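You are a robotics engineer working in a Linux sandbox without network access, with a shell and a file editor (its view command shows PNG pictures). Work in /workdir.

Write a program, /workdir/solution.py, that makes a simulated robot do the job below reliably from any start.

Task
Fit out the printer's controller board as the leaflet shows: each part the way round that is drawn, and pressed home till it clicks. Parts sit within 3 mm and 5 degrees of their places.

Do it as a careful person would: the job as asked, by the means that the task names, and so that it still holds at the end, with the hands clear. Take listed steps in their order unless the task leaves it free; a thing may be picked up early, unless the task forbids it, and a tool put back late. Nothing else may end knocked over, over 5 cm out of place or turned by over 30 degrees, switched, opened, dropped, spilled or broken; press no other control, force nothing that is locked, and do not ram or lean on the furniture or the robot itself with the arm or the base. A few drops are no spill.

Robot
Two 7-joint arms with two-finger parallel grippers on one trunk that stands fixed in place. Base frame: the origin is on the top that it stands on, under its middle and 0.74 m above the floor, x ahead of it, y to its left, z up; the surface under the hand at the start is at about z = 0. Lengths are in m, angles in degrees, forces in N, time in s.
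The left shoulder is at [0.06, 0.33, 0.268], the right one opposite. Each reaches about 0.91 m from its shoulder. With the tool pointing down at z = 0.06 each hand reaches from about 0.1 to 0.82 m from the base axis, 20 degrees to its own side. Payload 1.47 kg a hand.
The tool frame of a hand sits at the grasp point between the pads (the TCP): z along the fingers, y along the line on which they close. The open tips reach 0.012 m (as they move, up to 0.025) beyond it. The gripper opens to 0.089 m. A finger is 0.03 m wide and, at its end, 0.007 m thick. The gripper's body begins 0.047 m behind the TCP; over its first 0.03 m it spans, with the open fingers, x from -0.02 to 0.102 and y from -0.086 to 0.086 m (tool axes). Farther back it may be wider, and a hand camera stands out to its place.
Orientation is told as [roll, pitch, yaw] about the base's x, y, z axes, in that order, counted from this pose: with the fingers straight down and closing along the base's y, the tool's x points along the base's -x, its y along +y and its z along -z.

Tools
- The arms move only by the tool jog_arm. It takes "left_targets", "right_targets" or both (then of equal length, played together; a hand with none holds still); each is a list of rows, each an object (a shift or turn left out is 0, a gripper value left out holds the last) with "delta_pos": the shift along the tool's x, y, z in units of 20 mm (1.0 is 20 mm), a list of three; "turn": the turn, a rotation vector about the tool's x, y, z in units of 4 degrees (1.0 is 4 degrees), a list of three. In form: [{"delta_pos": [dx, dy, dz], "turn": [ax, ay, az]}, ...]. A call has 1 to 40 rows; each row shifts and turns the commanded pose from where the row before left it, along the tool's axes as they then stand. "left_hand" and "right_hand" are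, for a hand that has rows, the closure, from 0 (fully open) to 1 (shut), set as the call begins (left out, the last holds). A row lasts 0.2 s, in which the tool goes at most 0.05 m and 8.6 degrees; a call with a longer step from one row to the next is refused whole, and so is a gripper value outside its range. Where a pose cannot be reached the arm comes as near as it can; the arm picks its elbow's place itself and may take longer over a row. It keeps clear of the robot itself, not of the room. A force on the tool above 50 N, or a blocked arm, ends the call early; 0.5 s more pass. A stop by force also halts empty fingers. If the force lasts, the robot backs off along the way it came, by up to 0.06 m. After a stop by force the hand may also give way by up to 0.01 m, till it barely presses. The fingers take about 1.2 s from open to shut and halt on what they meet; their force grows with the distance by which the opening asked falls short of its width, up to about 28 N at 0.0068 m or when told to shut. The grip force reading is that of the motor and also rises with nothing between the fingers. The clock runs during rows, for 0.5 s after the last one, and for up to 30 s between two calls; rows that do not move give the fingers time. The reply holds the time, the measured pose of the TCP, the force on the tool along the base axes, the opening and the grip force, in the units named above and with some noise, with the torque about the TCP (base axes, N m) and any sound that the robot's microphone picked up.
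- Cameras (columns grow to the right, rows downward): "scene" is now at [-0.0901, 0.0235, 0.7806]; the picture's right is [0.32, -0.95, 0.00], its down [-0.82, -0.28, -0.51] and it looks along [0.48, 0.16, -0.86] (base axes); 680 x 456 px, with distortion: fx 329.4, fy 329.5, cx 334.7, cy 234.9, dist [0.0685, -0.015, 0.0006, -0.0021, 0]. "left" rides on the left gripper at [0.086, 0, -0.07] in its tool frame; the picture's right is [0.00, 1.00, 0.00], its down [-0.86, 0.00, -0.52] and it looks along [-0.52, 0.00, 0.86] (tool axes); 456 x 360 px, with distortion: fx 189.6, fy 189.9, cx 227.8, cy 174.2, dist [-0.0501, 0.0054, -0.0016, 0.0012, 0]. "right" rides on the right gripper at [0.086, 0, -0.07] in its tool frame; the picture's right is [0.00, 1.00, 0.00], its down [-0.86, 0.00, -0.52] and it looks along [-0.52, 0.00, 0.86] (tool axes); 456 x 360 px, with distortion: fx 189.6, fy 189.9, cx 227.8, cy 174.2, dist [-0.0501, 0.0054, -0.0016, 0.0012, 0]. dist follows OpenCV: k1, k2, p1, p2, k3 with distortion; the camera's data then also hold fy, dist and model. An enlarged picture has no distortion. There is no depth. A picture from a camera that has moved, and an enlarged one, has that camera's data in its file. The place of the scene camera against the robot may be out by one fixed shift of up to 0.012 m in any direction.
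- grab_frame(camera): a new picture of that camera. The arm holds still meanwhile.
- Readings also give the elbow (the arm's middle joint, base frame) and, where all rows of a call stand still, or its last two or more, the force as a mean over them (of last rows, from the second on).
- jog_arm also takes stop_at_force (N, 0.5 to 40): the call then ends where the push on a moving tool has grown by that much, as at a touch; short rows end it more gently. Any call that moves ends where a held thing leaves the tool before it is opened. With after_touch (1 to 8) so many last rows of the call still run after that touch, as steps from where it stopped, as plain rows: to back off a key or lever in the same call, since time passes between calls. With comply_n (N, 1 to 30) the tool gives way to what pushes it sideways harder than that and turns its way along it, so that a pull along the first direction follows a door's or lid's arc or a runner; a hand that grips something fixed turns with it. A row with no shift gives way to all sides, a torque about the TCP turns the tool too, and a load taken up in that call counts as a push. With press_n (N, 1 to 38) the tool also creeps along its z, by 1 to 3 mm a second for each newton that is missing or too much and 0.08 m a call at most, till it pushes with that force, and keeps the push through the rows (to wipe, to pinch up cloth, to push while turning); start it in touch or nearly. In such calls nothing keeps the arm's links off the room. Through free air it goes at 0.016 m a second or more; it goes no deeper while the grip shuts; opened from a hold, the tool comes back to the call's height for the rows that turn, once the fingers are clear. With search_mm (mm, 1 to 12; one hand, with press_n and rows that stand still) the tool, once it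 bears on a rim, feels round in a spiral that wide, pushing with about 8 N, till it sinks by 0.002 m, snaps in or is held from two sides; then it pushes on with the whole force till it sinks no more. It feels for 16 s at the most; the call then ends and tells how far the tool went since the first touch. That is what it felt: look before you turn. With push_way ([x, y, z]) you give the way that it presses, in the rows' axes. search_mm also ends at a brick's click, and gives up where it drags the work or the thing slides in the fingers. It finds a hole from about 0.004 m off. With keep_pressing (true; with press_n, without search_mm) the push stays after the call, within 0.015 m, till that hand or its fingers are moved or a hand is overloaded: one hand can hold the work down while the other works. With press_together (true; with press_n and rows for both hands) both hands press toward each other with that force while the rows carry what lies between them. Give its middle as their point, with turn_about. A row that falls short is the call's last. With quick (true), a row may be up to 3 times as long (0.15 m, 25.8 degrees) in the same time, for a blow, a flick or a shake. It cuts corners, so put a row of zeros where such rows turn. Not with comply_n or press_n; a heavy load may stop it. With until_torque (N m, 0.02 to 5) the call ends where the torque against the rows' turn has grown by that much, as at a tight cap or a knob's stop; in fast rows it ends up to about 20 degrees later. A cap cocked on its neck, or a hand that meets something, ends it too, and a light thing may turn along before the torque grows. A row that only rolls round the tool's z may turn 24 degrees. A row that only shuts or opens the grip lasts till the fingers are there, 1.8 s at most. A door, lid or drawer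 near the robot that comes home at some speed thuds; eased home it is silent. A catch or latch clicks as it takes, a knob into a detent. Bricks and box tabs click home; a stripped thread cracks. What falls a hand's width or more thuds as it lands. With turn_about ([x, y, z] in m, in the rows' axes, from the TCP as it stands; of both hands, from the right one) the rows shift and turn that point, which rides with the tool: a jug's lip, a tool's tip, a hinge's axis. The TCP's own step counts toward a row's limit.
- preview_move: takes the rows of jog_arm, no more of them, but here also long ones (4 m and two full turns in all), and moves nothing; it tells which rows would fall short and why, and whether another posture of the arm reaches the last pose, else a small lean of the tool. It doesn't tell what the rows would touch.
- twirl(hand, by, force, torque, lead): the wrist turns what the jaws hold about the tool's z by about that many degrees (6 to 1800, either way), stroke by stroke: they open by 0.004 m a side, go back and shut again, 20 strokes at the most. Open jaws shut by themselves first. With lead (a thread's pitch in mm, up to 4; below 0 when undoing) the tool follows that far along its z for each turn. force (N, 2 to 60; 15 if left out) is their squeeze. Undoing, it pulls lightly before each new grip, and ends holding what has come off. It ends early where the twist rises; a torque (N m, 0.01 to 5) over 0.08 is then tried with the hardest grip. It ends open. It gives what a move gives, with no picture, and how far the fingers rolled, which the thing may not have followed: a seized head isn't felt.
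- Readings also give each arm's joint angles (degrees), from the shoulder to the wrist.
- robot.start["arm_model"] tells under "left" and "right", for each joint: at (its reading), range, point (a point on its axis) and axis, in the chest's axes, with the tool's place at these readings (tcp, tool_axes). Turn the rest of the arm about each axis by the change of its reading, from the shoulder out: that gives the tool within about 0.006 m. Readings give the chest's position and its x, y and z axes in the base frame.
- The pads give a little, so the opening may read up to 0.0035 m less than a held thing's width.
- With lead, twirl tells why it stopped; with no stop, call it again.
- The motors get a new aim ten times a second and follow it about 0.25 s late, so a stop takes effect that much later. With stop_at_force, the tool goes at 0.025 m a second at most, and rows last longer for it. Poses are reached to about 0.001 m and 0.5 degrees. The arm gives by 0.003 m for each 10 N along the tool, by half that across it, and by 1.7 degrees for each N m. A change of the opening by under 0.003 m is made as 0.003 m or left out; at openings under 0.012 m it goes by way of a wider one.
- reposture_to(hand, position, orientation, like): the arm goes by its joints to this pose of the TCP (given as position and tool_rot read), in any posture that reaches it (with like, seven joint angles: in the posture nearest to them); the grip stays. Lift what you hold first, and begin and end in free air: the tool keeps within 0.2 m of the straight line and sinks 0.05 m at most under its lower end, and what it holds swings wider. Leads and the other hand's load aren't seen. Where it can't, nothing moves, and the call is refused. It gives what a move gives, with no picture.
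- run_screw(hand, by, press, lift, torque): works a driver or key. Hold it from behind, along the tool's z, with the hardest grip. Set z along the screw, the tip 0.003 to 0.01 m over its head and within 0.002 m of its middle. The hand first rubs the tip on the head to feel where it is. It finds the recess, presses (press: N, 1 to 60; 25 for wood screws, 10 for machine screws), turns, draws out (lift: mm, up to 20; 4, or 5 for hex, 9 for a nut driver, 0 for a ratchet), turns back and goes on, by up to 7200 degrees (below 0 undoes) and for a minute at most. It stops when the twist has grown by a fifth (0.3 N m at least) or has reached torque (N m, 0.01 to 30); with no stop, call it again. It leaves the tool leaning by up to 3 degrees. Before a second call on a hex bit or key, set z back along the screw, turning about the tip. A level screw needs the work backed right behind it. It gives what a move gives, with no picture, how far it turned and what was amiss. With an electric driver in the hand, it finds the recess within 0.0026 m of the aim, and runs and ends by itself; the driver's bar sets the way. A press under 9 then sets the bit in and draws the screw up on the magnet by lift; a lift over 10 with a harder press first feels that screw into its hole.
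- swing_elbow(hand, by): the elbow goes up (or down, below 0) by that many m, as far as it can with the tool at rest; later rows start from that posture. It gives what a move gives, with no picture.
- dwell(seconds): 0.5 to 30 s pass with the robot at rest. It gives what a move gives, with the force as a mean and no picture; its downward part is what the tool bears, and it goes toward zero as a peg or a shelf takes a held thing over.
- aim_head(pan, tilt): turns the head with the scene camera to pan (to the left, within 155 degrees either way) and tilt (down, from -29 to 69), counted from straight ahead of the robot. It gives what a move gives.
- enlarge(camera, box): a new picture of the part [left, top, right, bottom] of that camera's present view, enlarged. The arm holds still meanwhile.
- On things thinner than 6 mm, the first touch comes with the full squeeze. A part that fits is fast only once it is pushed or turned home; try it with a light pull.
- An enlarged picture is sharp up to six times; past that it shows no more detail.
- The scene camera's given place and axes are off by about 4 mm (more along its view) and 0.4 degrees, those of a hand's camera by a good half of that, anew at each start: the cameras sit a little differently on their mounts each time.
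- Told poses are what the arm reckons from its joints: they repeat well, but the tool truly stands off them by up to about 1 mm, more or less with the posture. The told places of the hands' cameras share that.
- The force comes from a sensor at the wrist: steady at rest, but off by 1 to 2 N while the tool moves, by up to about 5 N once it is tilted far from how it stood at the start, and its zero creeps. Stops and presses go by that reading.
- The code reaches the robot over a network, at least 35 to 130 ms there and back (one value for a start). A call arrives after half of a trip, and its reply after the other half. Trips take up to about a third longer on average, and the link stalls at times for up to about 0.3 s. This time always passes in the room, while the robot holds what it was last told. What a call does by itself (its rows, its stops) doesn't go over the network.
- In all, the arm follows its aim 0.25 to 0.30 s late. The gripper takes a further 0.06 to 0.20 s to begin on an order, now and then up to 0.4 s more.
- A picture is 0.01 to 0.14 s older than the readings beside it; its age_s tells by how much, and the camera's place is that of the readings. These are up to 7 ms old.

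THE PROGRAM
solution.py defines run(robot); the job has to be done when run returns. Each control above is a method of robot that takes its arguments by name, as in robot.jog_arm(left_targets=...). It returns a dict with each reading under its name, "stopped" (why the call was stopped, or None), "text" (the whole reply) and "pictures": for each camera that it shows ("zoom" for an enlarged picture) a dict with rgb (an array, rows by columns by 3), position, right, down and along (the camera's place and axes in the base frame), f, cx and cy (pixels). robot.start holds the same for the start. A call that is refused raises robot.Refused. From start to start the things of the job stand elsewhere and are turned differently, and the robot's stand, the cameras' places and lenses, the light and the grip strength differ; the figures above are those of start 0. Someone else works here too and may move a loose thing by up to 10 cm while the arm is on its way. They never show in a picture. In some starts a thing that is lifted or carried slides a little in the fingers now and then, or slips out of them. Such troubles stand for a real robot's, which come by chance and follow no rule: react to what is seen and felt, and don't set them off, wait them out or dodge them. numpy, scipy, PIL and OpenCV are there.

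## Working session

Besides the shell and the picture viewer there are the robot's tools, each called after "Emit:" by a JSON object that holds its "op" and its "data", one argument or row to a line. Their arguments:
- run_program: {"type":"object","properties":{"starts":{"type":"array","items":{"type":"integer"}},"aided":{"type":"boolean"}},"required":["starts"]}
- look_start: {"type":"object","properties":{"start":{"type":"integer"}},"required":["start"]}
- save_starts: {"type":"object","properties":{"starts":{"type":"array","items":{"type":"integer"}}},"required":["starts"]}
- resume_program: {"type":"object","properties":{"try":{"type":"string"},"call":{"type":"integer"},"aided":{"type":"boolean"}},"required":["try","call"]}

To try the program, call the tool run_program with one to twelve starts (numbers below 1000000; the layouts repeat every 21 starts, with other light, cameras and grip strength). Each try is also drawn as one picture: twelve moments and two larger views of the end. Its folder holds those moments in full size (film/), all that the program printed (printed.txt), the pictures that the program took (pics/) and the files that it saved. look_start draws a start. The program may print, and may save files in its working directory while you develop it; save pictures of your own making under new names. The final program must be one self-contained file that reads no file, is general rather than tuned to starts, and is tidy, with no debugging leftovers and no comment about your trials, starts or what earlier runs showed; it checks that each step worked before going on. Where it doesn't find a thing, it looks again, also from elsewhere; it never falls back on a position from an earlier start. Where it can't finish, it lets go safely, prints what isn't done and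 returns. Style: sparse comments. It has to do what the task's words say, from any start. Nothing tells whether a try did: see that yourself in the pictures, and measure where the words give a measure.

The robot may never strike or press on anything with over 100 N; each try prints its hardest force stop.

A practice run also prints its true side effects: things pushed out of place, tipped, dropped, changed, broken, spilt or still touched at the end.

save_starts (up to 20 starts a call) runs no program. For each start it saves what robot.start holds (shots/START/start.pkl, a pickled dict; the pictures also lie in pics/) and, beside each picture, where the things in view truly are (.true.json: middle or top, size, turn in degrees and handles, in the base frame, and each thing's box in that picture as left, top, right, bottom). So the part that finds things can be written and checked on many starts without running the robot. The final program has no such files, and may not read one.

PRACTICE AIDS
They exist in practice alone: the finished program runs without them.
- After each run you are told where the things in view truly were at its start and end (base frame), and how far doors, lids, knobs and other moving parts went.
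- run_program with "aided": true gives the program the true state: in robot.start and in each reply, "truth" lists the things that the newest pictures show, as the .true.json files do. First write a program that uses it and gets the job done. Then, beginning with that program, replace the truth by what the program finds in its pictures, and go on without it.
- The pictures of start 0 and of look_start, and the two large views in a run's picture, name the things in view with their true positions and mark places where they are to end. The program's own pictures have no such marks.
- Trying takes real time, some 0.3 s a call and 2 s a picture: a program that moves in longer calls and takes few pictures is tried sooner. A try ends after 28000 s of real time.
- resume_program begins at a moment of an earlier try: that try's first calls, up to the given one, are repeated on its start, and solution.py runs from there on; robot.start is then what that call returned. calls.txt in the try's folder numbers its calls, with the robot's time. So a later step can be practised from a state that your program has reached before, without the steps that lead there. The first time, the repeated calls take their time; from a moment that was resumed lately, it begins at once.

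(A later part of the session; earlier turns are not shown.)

```bash
cd /workdir && wc -l src/*.py && cat src/a_head.py src/d_things.py
```

```text
   88 src/a_head.py
   79 src/b_kin.py
  118 src/c_shapes.py
  156 src/d_things.py
  306 src/e_vision.py
  188 src/f_space.py
  299 src/g_rig.py
  121 src/h_find.py
  204 src/i_plan.py
  123 src/j_look.py
  252 src/k_skills.py
   96 src/l_main.py
 2030 total
"""Fits out the printer's controller board as its leaflet shows."""
import collections
import functools
import itertools

import cv2
import numpy as np
from scipy.spatial.transform import Rotation

MM = 0.001
X, Y, Z = np.eye(3)


# ---------------------------------------------------------------- geometry

def rot(axis, deg):
    """Rotation (or a stack of them) about the x, y or z axis, given as 0, 1 or 2."""
    a = np.radians(deg)
    c, s = np.cos(a), np.sin(a)
    i, j = (axis + 1) % 3, (axis + 2) % 3
    R = np.zeros(np.shape(a) + (3, 3))
    R[..., axis, axis] = 1
    R[..., i, i], R[..., j, j], R[..., i, j], R[..., j, i] = c, c, -s, s
    return R


def pose(R=np.eye(3), p=(0, 0, 0)):
    T = np.zeros(np.broadcast_shapes(np.shape(R)[:-2], np.shape(p)[:-1]) + (4, 4))
    T[..., :3, :3], T[..., :3, 3], T[..., 3, 3] = R, p, 1
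    return T


def inv(T):
    Rt = np.swapaxes(T[..., :3, :3], -1, -2)
    return pose(Rt, -(Rt @ T[..., :3, 3:])[..., 0])


def apply(T, pts):
    return np.asarray(pts) @ np.swapaxes(T[..., :3, :3], -1, -2) + (T[..., None, :3, 3] if T.ndim > 2 else T[:3, 3])


def shifted(T, d):
    return pose(T[..., :3, :3], T[..., :3, 3] + d)


def flat(x, y, yaw, z=0.0):
    return pose(rot(2, yaw), np.stack(np.broadcast_arrays(x, y, z), -1))


def norm(v):
    return np.sqrt(np.einsum('...i,...i', v, v))


def unit(v):
    return v / (norm(v)[..., None] + 1e-12)


def angle(Ta, Tb):
    c = ((Ta[..., :3, :3] * Tb[..., :3, :3]).sum((-1, -2)) - 1) / 2
    return np.degrees(np.arccos(np.clip(c, -1, 1)))


def gap(Ta, Tb):
    return norm(Ta[..., :3, 3] - Tb[..., :3, 3])


def heading(T):
    return np.degrees(np.arctan2(T[1, 0], T[0, 0]))


def wrap(deg):
    return (deg + 180) % 360 - 180


def between(Ta, Tb, f):
    turn = Rotation.from_matrix(Ta[:3, :3].T @ Tb[:3, :3]).as_rotvec()
    f = np.asarray(f, float)[:, None]
    return pose(Ta[:3, :3] @ Rotation.from_rotvec(f * turn).as_matrix(), Ta[:3, 3] + f * (Tb[:3, 3] - Ta[:3, 3]))


def grid(*axes):
    return np.stack(np.meshgrid(*axes, indexing='ij'), -1).reshape(-1, len(axes))


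def corners(lo, hi):
    return grid(*np.transpose([lo, hi]))




# ---------------------------------------------------------------- the things of the job

def headers(gauge):
    pins = [box('gold', 0.9, 0.9, (0, 6.3), (x, (i - 3.5) * 2.54)) for x in (-gauge, gauge) for i in range(8)]
    return pins + [box('black', 2.5, 20.3, (6.3, 8.6), (x, 0)) for x in (-gauge, gauge)]


def terminal(colour, poles):
    width = 5.08 * poles
    levers = [box('metal', 3, 2.6, (21.4, 22.2), (x, y)) for x in spaced(-width / 2, width / 2, 5.08) for y in (-4.4, 4.4)]
    return [box(colour, width - 1.3, 8, (0, 7.5), bevel=(0.6, 0.6, 0)), box(colour, width + 0.9, 14, (7.5, 21.4), bevel=0.6), *levers]


def socket(colour, at, size, top, mouth, slots=(0,)):
    return [box(colour, *size, (PCB, top), at)] + [box('black', *mouth, (top + 0.02,) * 2, (at[0] + x, at[1])) for x in slots]


def board():
    solids = [box('metal', 210, 122.5, (0, 30.9)), box('metal', 221, 133, (30.9, 33.4), bevel=(0, 0, 6)),
              box('lacquer', 212.4, 126.2, (PCB - 1.6, PCB)), box('black', 15.6, 15.6, (PCB, 43.7), (-4, -5))]
    for x in range(-56, 57, 28):
        solids += socket('black', (x, 35), (19.4, 24.3), 50.5, (2.7, 20.5), (-6.35, 6.35))
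        solids.append(disc('metal', 6.3, (PCB, 48), (x, 55)))
    solids += socket('black', (62, -5), (21.9, 24.3), 50.5, (2.7, 20.5), (-7.6, 7.6))
    solids += socket('metal', (-66, -5), (29.7, 7.9), 54.3, (25.6, 3.5))
    solids += socket('orange', (-76, -43), (35.2, 13.8), 51.1, (29.8, 8.9))
    for x in (-36, -5):
        solids += socket('green', (x, -43), (19.65, 13.8), 51.1, (15.1, 8.9))
    for x in (24, 50):
        solids += socket('black', (x, -43), (8.1, 20.9), 50.5, (2.7, 16.4))
    solids += socket('black', (82, -43), (16.8, 17.7), 50.5, (2.7, 13.9), (-5, 5))
    return solids + [disc('black', 5.7, (PCB, 86.5), (x, 35)) for x in (-88, 88)]


def bridge():
    solids = [box('orange', 198, 46, (0, 7.5), bevel=(0, 0, 7))]
    for side in (-1, 1):
        solids += [box('black', 39.7, 39.7, (7.5, 17.7), (42 * side, 0), (0, 0, 2.6)),
                   disc('yellow', 14, (17.75, 17.75), (42 * side, 0)), disc('black', 6.6, (7.52, 7.52), (88 * side, 0))]
    return solids


def leaflet():
    drawings = [(-137, 215, 75, 38), (2, 213, 75, 36), (138, 213, 75, 36), (-140, 124, 75, 36), (-14, 126, 105, 46),
                (140, 120, 70, 32), (-135, 34, 62, 28), (0, 42, 85, 36), (135, 30, 115, 42)]
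    cells = [box('white', 135, 87.5, (2.05, 2.05), (x, y)) for x, y in ((-135.5, 49.5), (135.5, 49.5), (0, 137), (-135.5, 224.5), (135.5, 224.5))]
    return [box('white', 426, (0, 300), (0, 2)), box('orange', 112, 22, (2.1, 2.1), (135, 63)), *cells,
            *[box('green', w, h, (2.1, 2.1), (x, y)) for x, y, w, h in drawings]]


def holder():
    return [box('white', 144, 44, (0, 9.6)), *[box('black', 1.3, 15, (9.62, 9.62), (x, 0)) for x in (-55, -5.5)]]


def resting(shape, up, lean=0.0, lift=0.0):
    """The pose in which that axis of the shape points up and its middle is over the origin."""
    R = {'z': np.eye(3), '-z': rot(0, 180), 'x': rot(1, -90 + lean), '-x': rot(1, 90 - lean),
         'y': rot(0, 90 - lean), '-y': rot(0, -90 + lean)}[up]
    low = min((corners(lo, hi) @ R[2]).min() for lo, hi in shape.bounds)
    return pose(R, -R @ shape.middle * (1, 1, 0) + (lift * MM - low) * Z)


class Kind:
    """A kind of thing. turns: in how many turns about its z it looks alike; ups: the axes that may point up as it lies,
    with a semicolon before the unusual ones. For the parts, in mm: seats: their places on the board, home and rim: the
    height of their foot when home and when it first touches, beside: a shift from the seat at which the foot lands on
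    the rim, tops: how far up the part the finger tips may stay to fit it, waist: how far up a second hand may hold it,
    knobs: points for the finger tips from which it can be lifted, too.
    """

    def __init__(self, name, shape, colour, turns, ups, lean=0.0, seats=(), home=0.0, rim=0.0, beside=(0, 0), tops=(),
                 waist=0.0, knobs=()):
        self.name, self.shape, self.colour, self.turns = name, shape, colour, turns
        self.usual, self.rests = ([resting(shape, up, lean * ('x' in up)) for up in some.split()]
                                  for some in (ups.split(';')[0], ups.replace(';', '')))
        self.seats = [pose(p=np.array([x, y, home]) * MM) for x, y in seats]
        self.count, self.large = max(1, len(seats)), shape.radius > 0.05
        self.travel, self.beside = (rim - home) * MM, np.array([*beside, 0]) * MM
        self.tops, self.waist, self.knobs = np.array(tops) * MM, waist * MM, np.reshape(knobs, (-1, 3)) * MM
        self.alike = flat(0, 0, np.arange(turns) * 360 / turns)

    def rest_like(self, T):
        """The resting pose whose tilt is nearest to that of T."""
        return min((rest @ alike for rest in self.rests for alike in self.alike), key=lambda rest: norm(rest[2, :3] - T[2, :3]))


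PCB = 41.4
DRIVER = Kind('driver', Shape(1.3, *headers(6.35), box('purple', 15.2, 20.4, (8.6, 10.2)),
                              box('blue', 13.9, (-3.1, 9.9), (10.2, 23)), disc('metal', 4.3, (10.2, 11.9), (0, -7))),
              'blue', 1, 'x -x; z y -y -z', -3, [(x, 35) for x in range(-56, 57, 28)], 44.3, 50.5, (2.8, 0), [13.8], 10.8)
RADIO = Kind('radio', Shape(1.3, *headers(7.6), box('red', 17.9, (-16.1, 11.9), (8.6, 10.2)), box('metal', 14.6, (-4.6, 10.3), (10.2, 15.2))),
             'red', 1, 'z; x -x -z -y', 0, [(62, -5)], 44.3, 50.5, (2.8, 0), [8, 11], 9)
CARD = Kind('card', Shape(1.5, box('black', 24, 2.1, (0, 32)), box('white', 19, (-1.07, -1.07), (10, 22)),
                          box('orange', 19, (-1.07, -1.07), (22, 29))),
            'black', 1, 'y -y', 0, [(-66, -5)], 42, 54.3, (0, -2.9), [19], 15)
NARROW = Kind('narrow terminal', Shape(1.3, *terminal('green', 3)), 'green', 2, 'y; z x -z', 0, [(-36, -43), (-5, -43)],
              43.1, 51.1, (0, -4.5), [14.5], 12)
WIDE = Kind('wide terminal', Shape(1.5, *terminal('orange', 6)), 'orange', 2, 'y; z x -z', 0, [(-76, -43)],
            43.1, 51.1, (0, -4.5), [14.5], 12)
FUSE = Kind('fuse', Shape(1.1, box('blue', 4, 18.5, (6.4, 16.3)), box('blue', 5.3, 19.1, (16.3, 18.6)),
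                          *[box('metal', 0.8, 5.2, (0, 6.4), (0, y)) for y in (-4.6, 4.6)]),
            'blue', 2, 'x; y -z', 4, [(24, -43), (50, -43)], 44.1, 50.5, (-2.7, 0), [14.3, 15.1], 12.1)
RELAY = Kind('relay', Shape(1.5, box('yellow', 15.3, 23, (6.8, 31), bevel=1), *[box('metal', 0.8, 12, (0, 6.8), (x, 0)) for x in (-5, 5)]),
             'yellow', 2, 'x; z y -z', 0, [(82, -43)], 43.7, 50.5, (2.5, 0), [19], 15.5)
PILLAR = Kind('pillar', Shape(1.2, disc('metal', 15, (0, 36)), disc('white', 15, (36.02, 36.02)), disc('black', 6.5, (36.05, 36.05))),
              'white', 12, 'z; x', 0, [(-88, 35), (88, 35)], 41.7, 88, (0, 5.4), [23], 19)
BRIDGE = Kind('fan bridge', Shape(3.0, *bridge()), 'orange', 2, 'z', 0, [(0, 35)], 77.7, 88, (0, 7), [2.2],
              knobs=[(-42, 0, 9.3), (42, 0, 9.3)])
BOARD = Kind('board', Shape(2.5, *board()), 'green', 1, 'z')
HOLDER = Kind('holder', Shape(3.0, *holder(), box('black', 24, 2.1, (9.6, 36), (46.5, 0))), 'white', 1, 'z')
BARE_HOLDER = Shape(3.0, *holder())
LEAFLET = Kind('leaflet', Shape(16.0, *leaflet()), 'white', 1, 'z')
LEAFLET.usual = LEAFLET.rests = [pose(rot(0, 60), (0, -0.075, 0.002))]
STEPS = [DRIVER, RADIO, CARD, NARROW, WIDE, RELAY, FUSE, PILLAR, BRIDGE]
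CARD_SLOT = pose(p=(0.0465, 0, 0.004))


class Thing:
    """One thing at the pose T. It moves with its base, if it has one. A vague one has only been seen from afar."""

    def __init__(self, kind, T, base=None, vague=False):
        self.kind, self.shape = kind, BARE_HOLDER if kind is HOLDER else kind.shape
        self.base, self.vague, self.misses = base, vague, 0
        self.T = T

    @property
    def T(self):
        return self.base.T @ self.own if self.base else self.own

    @T.setter
    def T(self, T):
        self.own = inv(self.base.T) @ T if self.base else T

    def rebase(self, base):
        self.base, self.T = base, self.T

    @property
    def middle(self):
        return apply(self.T, self.shape.middle)


def tip_reach(width):
    """How far the finger tips stand beyond the TCP at this opening."""
    return np.sqrt(0.0549 ** 2 - ((width - 0.0176) / 2) ** 2) - 0.0296


@functools.lru_cache(64)
def fingers(width):
    tip, half, solids = tip_reach(width) / MM, width / MM / 2, []
    for s in (-1, 1):
        solids += [box('black', 29.1, (s * half, s * (half + 1.83)), (tip - 37.6, tip - 0.6), bevel=(0, 2.8, 0)),
                   box('black', 32.1, (s * (half + 1.83), s * (half + 6.83)), (tip - 38.6, tip), bevel=(0, 3.3, 0)),
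                   box('black', 17.4, (s * (half + 6.83), s * (half + 13.5)), (tip - 38.6, tip - 9.4), bevel=(0, 4, 0))]
    return Shape(1.2, *solids)
```

```bash
cd /workdir && cat src/k_skills.py
```

```text
# ---------------------------------------------------------------- handling

def depth(thing, grip):
    """How far a thing reaches in between the fingers."""
    inmost = apply(grip.held, corners(thing.shape.lo, thing.shape.hi))[:, 2].min()
    return min(tip_reach(grip.width) - inmost, 0.03)


def lowest(T, width):
    tips = place(T, hand_balls(width))
    return (tips[:, 2] - tips[:, 3]).min()


def shut(arm, thing, grip):
    """Closes the fingers on a thing and makes sure that they have it."""
    arm.grip(0)
    note('shut', arm.hand, thing.kind.name, arm.width * 1000, 'for', grip.width * 1000, 'F', arm.reading('grip_force'), arm.force, diff(thing.T @ inv(grip.held), arm.T))  #D
    if not -min(0.004, grip.width / 2) < arm.width - grip.width < 0.002:
        raise Trouble(f'the fingers did not close on the {thing.kind.name}')
    thing.rebase(arm)
    thing.own[1, 3] += (apply(grip.held, thing.shape.middle) - apply(thing.own, thing.shape.middle))[1]
    arm.holds_at, thing.misses = arm.width, 0


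def pick(way, thing, first):
    """Takes a thing from the table; the hand is over it, and first is a picture from there."""
    arm, grip = way.arm, way.grip
    over = backed(thing.T @ inv(grip.held), 0.105)
    if gap(arm.T, over) > 0.008:
        arm.go(over, tolerance=4, still=0)
    arm.go(backed(thing.T @ inv(grip.held), depth(thing, grip) + 0.008), width=way.opening)
    pic = arm.look(thing.middle, thing.shape.radius + 0.008)
    keep('pick ' + thing.kind.name, pic, tool=arm.T, T0=thing.T, first=bare(first))  #D
    if sharpen([first, pic], thing, doubt((3, 3, 0.6), (0.7, 0.7, 5))) < 0.4:
        raise Trouble(f'the {thing.kind.name} is not where it was')
    target = thing.T @ inv(grip.held)
    spare = lowest(target, grip.width)
    if arm.feel(backed(target, 0.002 * (spare < 0.0015)), 0.004, 5):
        raise Trouble('the fingers met something')
    if spare < 0.0015 and arm.feel(shifted(target, -0.003 * Z), 0.0008, 3):
        table = lowest(arm.T, arm.width)
        note('touch', diff(target, arm.T), spare * 1000, table * 1000, arm.force, v=2)  #D
        if table > 0.0025:
            raise Trouble('the fingers met something')
        target, thing.T = shifted(target, table * Z), shifted(thing.T, table * Z)
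    if spare < 0.0015 or gap(arm.T, target) > 1.3 * MM:
        arm.go(target)
    shut(arm, thing, grip)
    arm.go(shifted(arm.T, 0.1 * Z), tolerance=5, step=0.02)
    check_load(arm)


def fetch(rig, plan):
    """Has a close look at a loose part, and takes it up if the plan for it still holds."""
    kind = plan.kind
    if missing(rig, kind):
        search(rig, kind)
    loose = [thing for thing in rig.all(kind) if thing.base is not rig.board]
    loose = [thing for thing in loose if gap(thing.T, rig.board.T @ plan.seat) < kind.travel + 0.005] or loose
    if kind is CARD and loose[0].base and loose[0].vague:
        read_card(rig, loose[0])
    thing, way = plan.pick(sorted(loose, key=lambda thing: (thing.misses, thing.vague, norm(thing.middle - rig.board.middle))))
    note('way', kind.name, thing.middle * 1000, way.arm.hand, 'open', way.opening * 1000, way.grip.width * 1000, 'tilt', np.degrees(np.arccos(-(thing.T @ inv(way.grip.held))[2, 2].clip(-1, 1))))  #D
    arm, believed = way.arm, thing.T
    arm.travel(way.q)
    first = look_around(arm, thing)
    path = np.array([backed(thing.T @ inv(way.grip.held), by) for by in (0.105, 0.05, 0)])
    way = reach(arm, thing, way.grip)
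    if way and gap(arm.T, path[0]) < 0.04 and angle(arm.T, path[0]) < 20 and arm.space(thing).along(arm.q, path, way.opening) is not None:
        thing.misses += 1
        pick(way, thing, first)
    elif gap(believed, thing.T) < 0.002 and angle(believed, thing.T) < 3:
        arm.barred.append(arm.q)
        raise Trouble(f'the {kind.name} can not be taken up from here')


def hand_over(giver, q, way):
    """Passes the part to the other hand, which takes it by its top."""
    thing, taker, grip = giver.load, way.arm, way.grip
    giver.travel(q)
    if check_load(giver):
        return
    taker.travel(way.q)
    thing.misses += 1
    first = taker.look(thing.middle, thing.shape.radius + 0.012)
    keep('meet ' + thing.kind.name, first, tool=taker.T, T0=thing.T)  #D
    seen = Thing(thing.kind, shake_in(first, thing, 6))
    spread = doubt((1.5, 1.5, 1.5), (1.5, 1.5, 1.5))
    sharpen([first.of(thing)], seen, spread)
    taker.go(backed(seen.T @ inv(grip.held), depth(seen, grip) + 0.007), width=way.opening)
    pic = taker.look(seen.middle, seen.shape.radius + 0.008)
    keep('take ' + thing.kind.name, pic, tool=taker.T, T0=seen.T)  #D
    if sharpen([first.of(thing), pic.of(thing)], seen, spread) < 0.3:
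        raise Trouble(f'the {thing.kind.name} is not where the other hand should have it')
    note('meet', diff(thing.T, seen.T), v=2)  #D
    target = seen.T @ inv(grip.held)
    if taker.feel(target, 0.003, 4):
        raise Trouble('the hands met')
    if gap(taker.T, target) > 1.3 * MM:
        taker.go(target)
    thing.T = seen.T
    shut(taker, thing, grip)
    giver.grip(giver.width + 0.008)
    giver.back_off(0.09)
    check_load(taker)


def put_down(arm, plan, onward=True):
    """Lays the load on a free place on the table."""
    thing, kind = arm.load, arm.load.kind
    rests = [rest @ alike for rest in (*kind.rests, np.eye(4)) for alike in kind.alike]
    rest = min(rests, key=lambda rest: (rest @ inv(thing.own))[2, 2])
    found = onward and plan.lay_by(arm, thing, arm.hold, rest) or plan.lay_by(arm, thing, arm.hold, rest, False)
    if not found:
        raise Trouble(f'there is no place to lay the {kind.name} down')
    there, way = found
    note('lay', kind.name, there[:3, 3] * 1000)  #D
    arm.travel(way.q)
    check_load(arm)
    arm.go(shifted(there, 0.008 * Z) @ inv(thing.own))
    arm.feel(shifted(there, -0.004 * Z) @ inv(thing.own), 0.001, 3)
    thing.rebase(None)
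    thing.misses = 0
    arm.grip(way.opening)
    arm.back_off(0.1)


# ---------------------------------------------------------------- fitting

def push(arm, forces, zero, sink):
    """Pushes straight down, harder step by step, till a click is heard or the tool has sunk so far; returns how far it sank."""
    clicks, start = arm.rig.clicks, arm.T[2, 3]
    for force in forces:
        stopped = arm.bear(force, zero)
        note('push', force, arm.force - zero, (arm.T[2, 3] - start) * 1000, arm.rig.clicks - clicks, v=2)  #D
        if stopped or arm.rig.clicks > clicks or start - arm.T[2, 3] > sink:
            break
    return start - arm.T[2, 3]


def lower(arm, by, zero):
    """Lowers the load by so much at most, giving way to the side, till it bears firmly or clicks."""
    clicks, floor = arm.rig.clicks, arm.T[2, 3] - by
    for _ in range(6):
        touched = arm.feel(shifted(arm.aim, (floor - arm.aim[2, 3]) * Z), 0.0008, 7)
        note('lower', touched, (arm.T[2, 3] - floor) * 1000, arm.force - zero, v=2)  #D
        if not touched or arm.rig.clicks > clicks or push(arm, (9, 12), zero, 0.0015) < 0.0009 or arm.rig.clicks > clicks:
            return


def press_home(arm, thing):
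    """Presses on a part that stands in its seat with the shut fingers; returns whether it clicked or is felt to be home."""
    kind, clicks = thing.kind, arm.rig.clicks
    top = 0.0075 if kind is BRIDGE else kind.shape.hi[2]
    turns = thing.T @ pose(rot(2, np.arange(0, 360, 90)) @ DOWN, (top + tip_reach(0)) * Z)
    home = turns[angle(turns, arm.T).argmin()]
    for _ in range(2):
        arm.go(backed(home, min(kind.travel, 0.007) + 0.003))
        arm.grip(0)
        zero = arm.force
        touched = arm.feel(backed(home, -0.002), 0.0008, 3)
        proud = arm.T[2, 3] - home[2, 3]
        note('proud', kind.name, proud * 1000, touched, diff(home, arm.T))  #D
        if not touched or proud > kind.travel - 0.0005:
            return False
        proud -= push(arm, (15, 23, 30, 36, 41, 45, 48, 51), zero, proud + 0.0015)
        note('pressed', kind.name, proud * 1000, arm.rig.clicks - clicks)  #D
        arm.relax()
        if arm.rig.clicks > clicks:
            return True
    return abs(proud) < 0.0012


def insert(arm, T, q):
    """Sets the load into its seat, which is at T, and presses it home."""
    rig, thing = arm.rig, arm.load
    board, kind, clicks = rig.board, thing.kind, rig.clicks
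    seat = inv(board.T) @ T
    rim = shifted(seat, kind.travel * Z)

    def over(height, aside=0.0):
        return board.T @ shifted(rim, aside + height * Z) @ inv(thing.own)

    def height():
        return (inv(board.T) @ thing.T - rim)[2, 3]

    def close_up():
        pic = arm.look(apply(board.T @ rim, 0.01 * Z), kind.shape.radius + 0.018)
        keep('seat ' + kind.name, pic, T0=board.T, tool=arm.T, held=thing.own, seat=seat)  #D
        return pic

    def fit_board(pics, spread):
        pics[-1].blockers[thing] = thing.shape, thing.T
        if sharpen(pics, board, spread) < 0.35:
            raise Trouble('the board is not where it was')

    arm.travel(q)
    slid = check_load(arm)
    wide = find_board(arm, T[:3, 3])
    if slid or gap(arm.T, over(0.07)) > 0.025 or angle(arm.T, over(0)) > 10:
        return
    thing.misses += 1
    arm.go(over(0.008, kind.beside), still=2)
    zero, close = arm.force, close_up()
    if check_load(arm, close):
        return arm.back_off(0.062)
    fit_board([wide, close], doubt((1, 1, 0.7), (0.15, 0.15, 0.5)))

    # The foot first lands on the rim: that gives the depth, which one camera can't tell closely.
    arm.go(over(0.004, kind.beside))
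    if not arm.feel(over(-0.003, kind.beside), 0.0006, 2.5) or height() > 0.003:
        raise Trouble(f'the {kind.name} does not land on the rim of its seat')
    note('rim', kind.name, arm.hand, height() * 1000)  #D
    thing.T = shifted(thing.T, -height() * Z)
    for nudge in (0, 0.9 * MM, -0.9 * MM):
        close = close_up()
        sharpen([close], thing, doubt((1, 0.5, 0.05), (1, 2, 1), arm.T[:3, :3]))
        fit_board([close], doubt((1, 1, 0), (0, 0, 0.15)))
        aside = nudge * unit((inv(board.T) @ arm.T)[:3, 0] * (1, 1, 0))
        arm.jog([shifted(arm.aim, 0.002 * Z), over(0.002, aside)])
        note('aim', diff(over(0.002, aside), arm.T), v=2)  #D
        lower(arm, kind.travel + 0.004, zero)
        note('lowered', kind.name, height() * 1000, 'of', kind.travel * 1000, diff(over(height()), arm.T), arm.force - zero, rig.clicks - clicks)  #D
        if height() < -0.0015:
            break
        arm.relax()
    if rig.clicks == clicks and kind is not PILLAR and height() < -0.0015:
        push(arm, (17,), zero, 1)
    arm.relax()
    if rig.clicks == clicks:
        check_load(arm)
        note('in', kind.name, height() * 1000, diff(board.T @ seat, thing.T))  #D
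        if not -0.003 < height() + kind.travel < (0.003 if kind is PILLAR else kind.travel - 0.001) or thing.T[2, 2] < 0.99:
            arm.go(shifted(arm.T, (0.005 - min(height(), 0)) * Z), tolerance=3, step=0.004)
            raise Trouble(f'the {kind.name} does not go in')
    inmost, standing = depth(thing, arm.hold), thing.T
    thing.base, thing.own = board, seat
    try:
        arm.grip(arm.width + 0.005)
        if rig.clicks == clicks and kind is not PILLAR:
            arm.back_off(inmost + 0.005)
            if not press_home(arm, thing):
                raise Trouble(f'the {kind.name} does not click home')
    except Trouble:
        thing.base, thing.own = None, standing
        raise
    finally:
        arm.back_off(0.08)
    show('fitted', [(arm.look(thing.middle, kind.shape.radius + 0.01).of(thing), thing.shape, thing.T)])  #D
    note('FITTED', kind.name, [(t['name'], t['centre'], t['yaw'], t['tilt']) for t in _D['truth'] if norm(np.array(t['centre']) - thing.middle) < 0.012], thing.middle * 1000, heading(thing.T))  #D
```

```bash
cd /workdir && cat src/l_main.py src/j_look.py
```

```text
# ---------------------------------------------------------------- the job

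def get_ready(rig):
    """Lifts the hands, calibrates their cameras and finds the things."""
    rows = {f'{arm.hand}_targets': [{'delta_pos': [0, 0, (arm.T[2, 3] - 0.4) / 0.08]}] * 4 for arm in rig.arms}
    rig.call('jog_arm', **rows)
    for arm in rig.arms:
        arm.aim = arm.T
        arm.calibrate()
    for view in ((10, 56), (30, 50), (-15, 50)):
        if missing(rig, BOARD) or missing(rig, LEAFLET):
            survey(rig, *view)
    if missing(rig, BOARD):
        raise Trouble('the board is not to be seen')


def withdraw(rig):
    """Takes the hands out of close quarters after something went wrong."""
    for arm in sorted(rig.arms, key=lambda arm: bool(arm.load)):
        try:
            if not arm.load and arm.width > MM and arm.reading('grip_force') > 5:
                arm.grip(arm.width + 0.008)
            hand, mate = (place(one.T, one.balls()) for one in (arm, arm.other))
            room = min(apart(hand, mate), arm.space().room(hand) - 0.02)
            if room < 0.02 or room < 0.08 and arm.space().hand_room(backed(arm.T, 0.08), arm.width) > room + 0.02:
                arm.back_off(0.08)
        except Trouble as trouble:
            note('while withdrawing', trouble)  #D
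            continue


def advance(rig, plan):
    """Takes the next step toward having a part on the plan's seat."""
    arm = next((arm for arm in rig.arms if arm.load), None)
    if not arm:
        return fetch(rig, plan)
    if arm.load.misses < 3:
        ways = list(seatings(arm, plan.kind, plan.seat, arm.hold))
        if ways:
            return insert(arm, *min(ways, key=lambda way: effort(arm, way[1]) + rig.jitter()))
        ways = list(itertools.islice(meeting(arm, arm.load, arm.hold, plan.takes(arm.other)), 10))
        if ways:
            return hand_over(arm, *min(ways, key=lambda way: effort(arm, way[0]) + effort(arm.other, way[1].q) + 2 * way[1].grip.cost))
    return put_down(arm, plan)


def fitted(rig, kind):
    return sum(thing.kind is kind for thing in rig.on_board())


def fill(rig, kind, seat):
    """Gets one more part of this kind home, on that seat."""
    count = fitted(rig, kind)
    rig.count_troubles(0)
    note('==', kind.name, count, 'real', int(time.time() - _D['t0']))  #D
    for _ in range(30):
        try:
            advance(rig, Plan(rig, kind, seat))
        except Trouble as trouble:
            note('TROUBLE', trouble)  #D
            rig.count_troubles(rig.troubles + 1)
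            withdraw(rig)
            if rig.troubles > 11:
                raise trouble
        if fitted(rig, kind) > count:
            return
    raise Trouble(f'no {kind.name} could be fitted')


def finish(rig):
    """Lays down whatever is still held, and takes the hands away."""
    for arm in sorted(rig.arms, key=lambda arm: not arm.load):
        for _ in range(3):
            try:
                if arm.load:
                    put_down(arm, Plan(rig, arm.load.kind, None), onward=False)
                arm.park()
                break
            except Trouble:
                withdraw(rig)


def run(robot):
    rig = Rig(robot)
    try:
        get_ready(rig)
        for kind in STEPS:
            for seat in kind.seats:
                fill(rig, kind, seat)
    except Trouble as trouble:
        print(f'Stopped: {trouble}.')
    finish(rig)
    left = [f'{kind.count - fitted(rig, kind)} {kind.name}' for kind in STEPS if fitted(rig, kind) < kind.count]
    print(f'Not fitted: {", ".join(left)}.' if left else 'All parts are fitted.')


# ---------------------------------------------------------------- close looks

def settled(thing):
    """The pose of a thing that lies on the table, put flat and at the table's height."""
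    rest = thing.kind.rest_like(thing.T)
    M = thing.T[:3, :3] @ rest[:3, :3].T
    T = flat(*thing.middle[:2], np.degrees(np.arctan2(M[1, 0] - M[0, 1], M[0, 0] + M[1, 1]))) @ rest
    return T if gap(T, thing.T) < 0.008 and angle(T, thing.T) < 8 and not thing.base else thing.T


def follow_up(rig, pic, thing, radius):
    """Finds a thing again near where it was; returns whether it is there."""
    kind, before, view = thing.kind, thing.middle, pic.of(thing)
    enough, spread = 1.15 if kind is BOARD else 0.55, doubt((3, 3, 1), (0.3, 0.3, 5))
    finds = [refine(view, thing.shape, shake_in(pic, thing, 5), spread)]
    if thing.vague or finds[0][0] < 1.25 * enough * max(finds[0][2], 0.5):
        rest = kind.rest_like(thing.T)
        rests = [rest] + [other for other in kind.usual if angle(other @ kind.alike, rest).min() > 1]
        finds.append(locate(view, kind, before * (1, 1, 0), radius, rests, 3 if kind.large else 4))
        if kind is BOARD:
            finds += [refine(view, kind.shape, finds[1][1] @ pose(p=pitch * X), spread) for pitch in (-0.028, 0.028)]
    mark, T, seen = max(finds, key=lambda find: find[0])
    note('again', kind.name, [round(float(f[0]), 2) for f in finds], seen, diff(thing.T, T), v=2)  #D
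    if mark < enough * max(seen, 0.5):
        keep('gone ' + kind.name, pic, T0=thing.T)  #D
        return False
    thing.T = min(T @ kind.alike, key=lambda T: angle(T, thing.T))
    if thing.vague and norm(thing.middle - before) < 0.03:
        skew = rig.skew
        rig.skews.append(skew + (thing.middle - before) * (1, 1, 0))
        for other in rig.things:
            if other.vague and not other.base and other is not thing:
                other.T = shifted(other.T, rig.skew - skew)
    thing.vague = False
    pic.blockers.update({other: (other.shape, other.T) for other in rig.things if other in pic.blockers})
    return True


def look_around(arm, thing):
    """Brings the places of a thing on the table and of its neighbours up to date; returns the picture."""
    rig, thing = arm.rig, thing.base or thing
    pic = arm.look(thing.middle, max(0.08, thing.shape.radius + 0.04))
    if not follow_up(rig, pic, thing, 0.03):
        raise rig.lose(thing, 'is not where it was')
    for other in rig.things:
        near = norm(other.middle - thing.middle) < 0.05 + other.shape.radius + thing.shape.radius
        if near and other.vague and not other.base and other.kind is not LEAFLET and rate(pic.of(other), other.shape, other.T)[1] > 0.4:
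            follow_up(rig, pic, other, 0.02)
    return pic


def shake_in(pic, thing, by):
    """Shifts a thing across the view, by up to so many mm, to where it best matches the picture."""
    view = pic.of(thing).window(thing.middle, thing.shape.radius + by * MM, 0.4 * thing.shape.step)
    return slide(view, thing.shape, thing.T, disc_of_shifts(by * MM, 0.7 * MM) @ pic.T[:3, :3].T)[1]


def sharpen(pics, thing, spread, slack=1.2):
    """Fits a thing's pose closely to the pictures; returns the share of its edges that were found in the last."""
    views = [(pic.of(thing).window(thing.middle, thing.shape.radius + 0.006, 0.14 * MM), thing.shape) for pic in pics]
    prior = settled(thing) if spread[2].any() else thing.T
    T = fit(views, thing.T, spread, slack * MM, prior)[0]
    T, found = fit(views, T, spread, 0.5 * MM, prior)
    note('fit', thing.kind.name, found, diff(pose(p=thing.middle), pose(T[:3, :3] @ thing.T[:3, :3].T, apply(T, thing.shape.middle))), v=2)  #D
    show('fit ' + thing.kind.name, [(pics[-1].of(thing), thing.shape, T)], pics[-1].ground(pics[-1].size / 2.0, thing.middle[2]) if thing.kind.large else None, min(thing.shape.radius * 1.3, pics[-1].size[1] / 2 * pics[-1].pixel(thing.middle)))  #D
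    thing.T = T
    return found


def check_load(arm, pic=None):
    """Measures how the load sits in the fingers; returns whether it has slid or turned in them."""
    thing, R, before = arm.load, arm.T[:3, :3], arm.load.T
    shape = thing.shape
    pic = pic or arm.look(thing.middle, shape.radius + 0.008)
    keep('held ' + thing.kind.name, pic, tool=arm.T, held=thing.own, q=arm.q)  #D
    view = pic.of(thing).window(thing.middle, shape.radius + 0.012, 0.3 * shape.step)
    pivot = arm.T @ pose(p=0.018 * Z)
    guesses = pivot @ pose(rot(1, np.arange(-40, 41, 8.0))) @ inv(pivot) @ before
    shifts = grid(np.arange(-3, 3.1) * MM, [0], np.arange(-4, 11) * MM) @ R.T
    slid = max((refine(view, shape, T, doubt((1, 0.4, 3), (1, 10, 1), R)) for T in shortlist(view, shape, guesses, shifts, 2)),
               key=lambda t: t[0])
    stayed = refine(view, shape, before, doubt((0.6, 0.4, 0.6), (1, 1.5, 1), R))
    note('held', thing.kind.name, 'stayed', stayed[0], stayed[2], 'slid', slid[0], diff(arm.T @ pose(p=apply(thing.own, shape.middle)), pose(slid[1][:3, :3] @ thing.own[:3, :3].T, apply(slid[1], shape.middle))), v=2)  #D
    if slid[0] > stayed[0] + 0.15:
        thing.T = slid[1]
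    sharpen([pic], thing, doubt((0.6, 0.4, 0.5), (1.5, 3, 1.5), R))
    return gap(thing.T, before) > 1.5 * MM or angle(thing.T, before) > 4


def read_card(rig, card):
    """Looks at one face of the card in its holder, to tell on which side the label is."""
    arm = vantage(rig, card.middle, 0.2, heading(card.T) + np.array([90, 65, 115, -90, -65, -115]))
    if not arm:
        raise Trouble('the card can not be looked at')
    look_around(arm, card)
    pic = arm.look(card.middle, 0.035)
    keep('card', pic, T0=card.T)  #D
    view = pic.window(card.middle, 0.03, 0.4 * MM)
    sides = [refine(view, card.shape, slide(view, card.shape, T, disc_of_shifts(0.005, MM))[1], doubt((2, 1, 0.5), (3, 1, 1), T[:3, :3]))
             for T in spun(card.base.T @ CARD_SLOT, card.shape, (0, 180))]
    mark, card.T, _ = max(sides, key=lambda side: side[0])
    note('card', [round(s[0], 2) for s in sides], diff(card.base.T @ CARD_SLOT, card.T))  #D
    show('card', [(pic, card.shape, card.T)])  #D
    if mark < 0.3:
        raise rig.lose(card, 'is not in its holder')
    card.vague = False


def find_board(arm, near):
    """Brings the board's pose up to date from over the given point; returns the picture."""
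    rig, board = arm.rig, arm.rig.board
    for reach, radius in ((0.11, 0.025), (0.4, 0.13)):
        pic = arm.look(near, reach)
        keep('board', pic, T0=board.T)  #D
        if follow_up(rig, pic, board, radius):
            sharpen([pic], board, doubt((3, 3, 0.7), (0.15, 0.15, 2)))
            return pic
    mark, T, _ = sweep(rig.overview('scene').of(board, *rig.on_board()), BOARD, board.middle * (1, 1, 0), 0.3)
    if mark > 0.5:
        board.T, board.vague = T, True
    raise Trouble('the board is not where it was')
```

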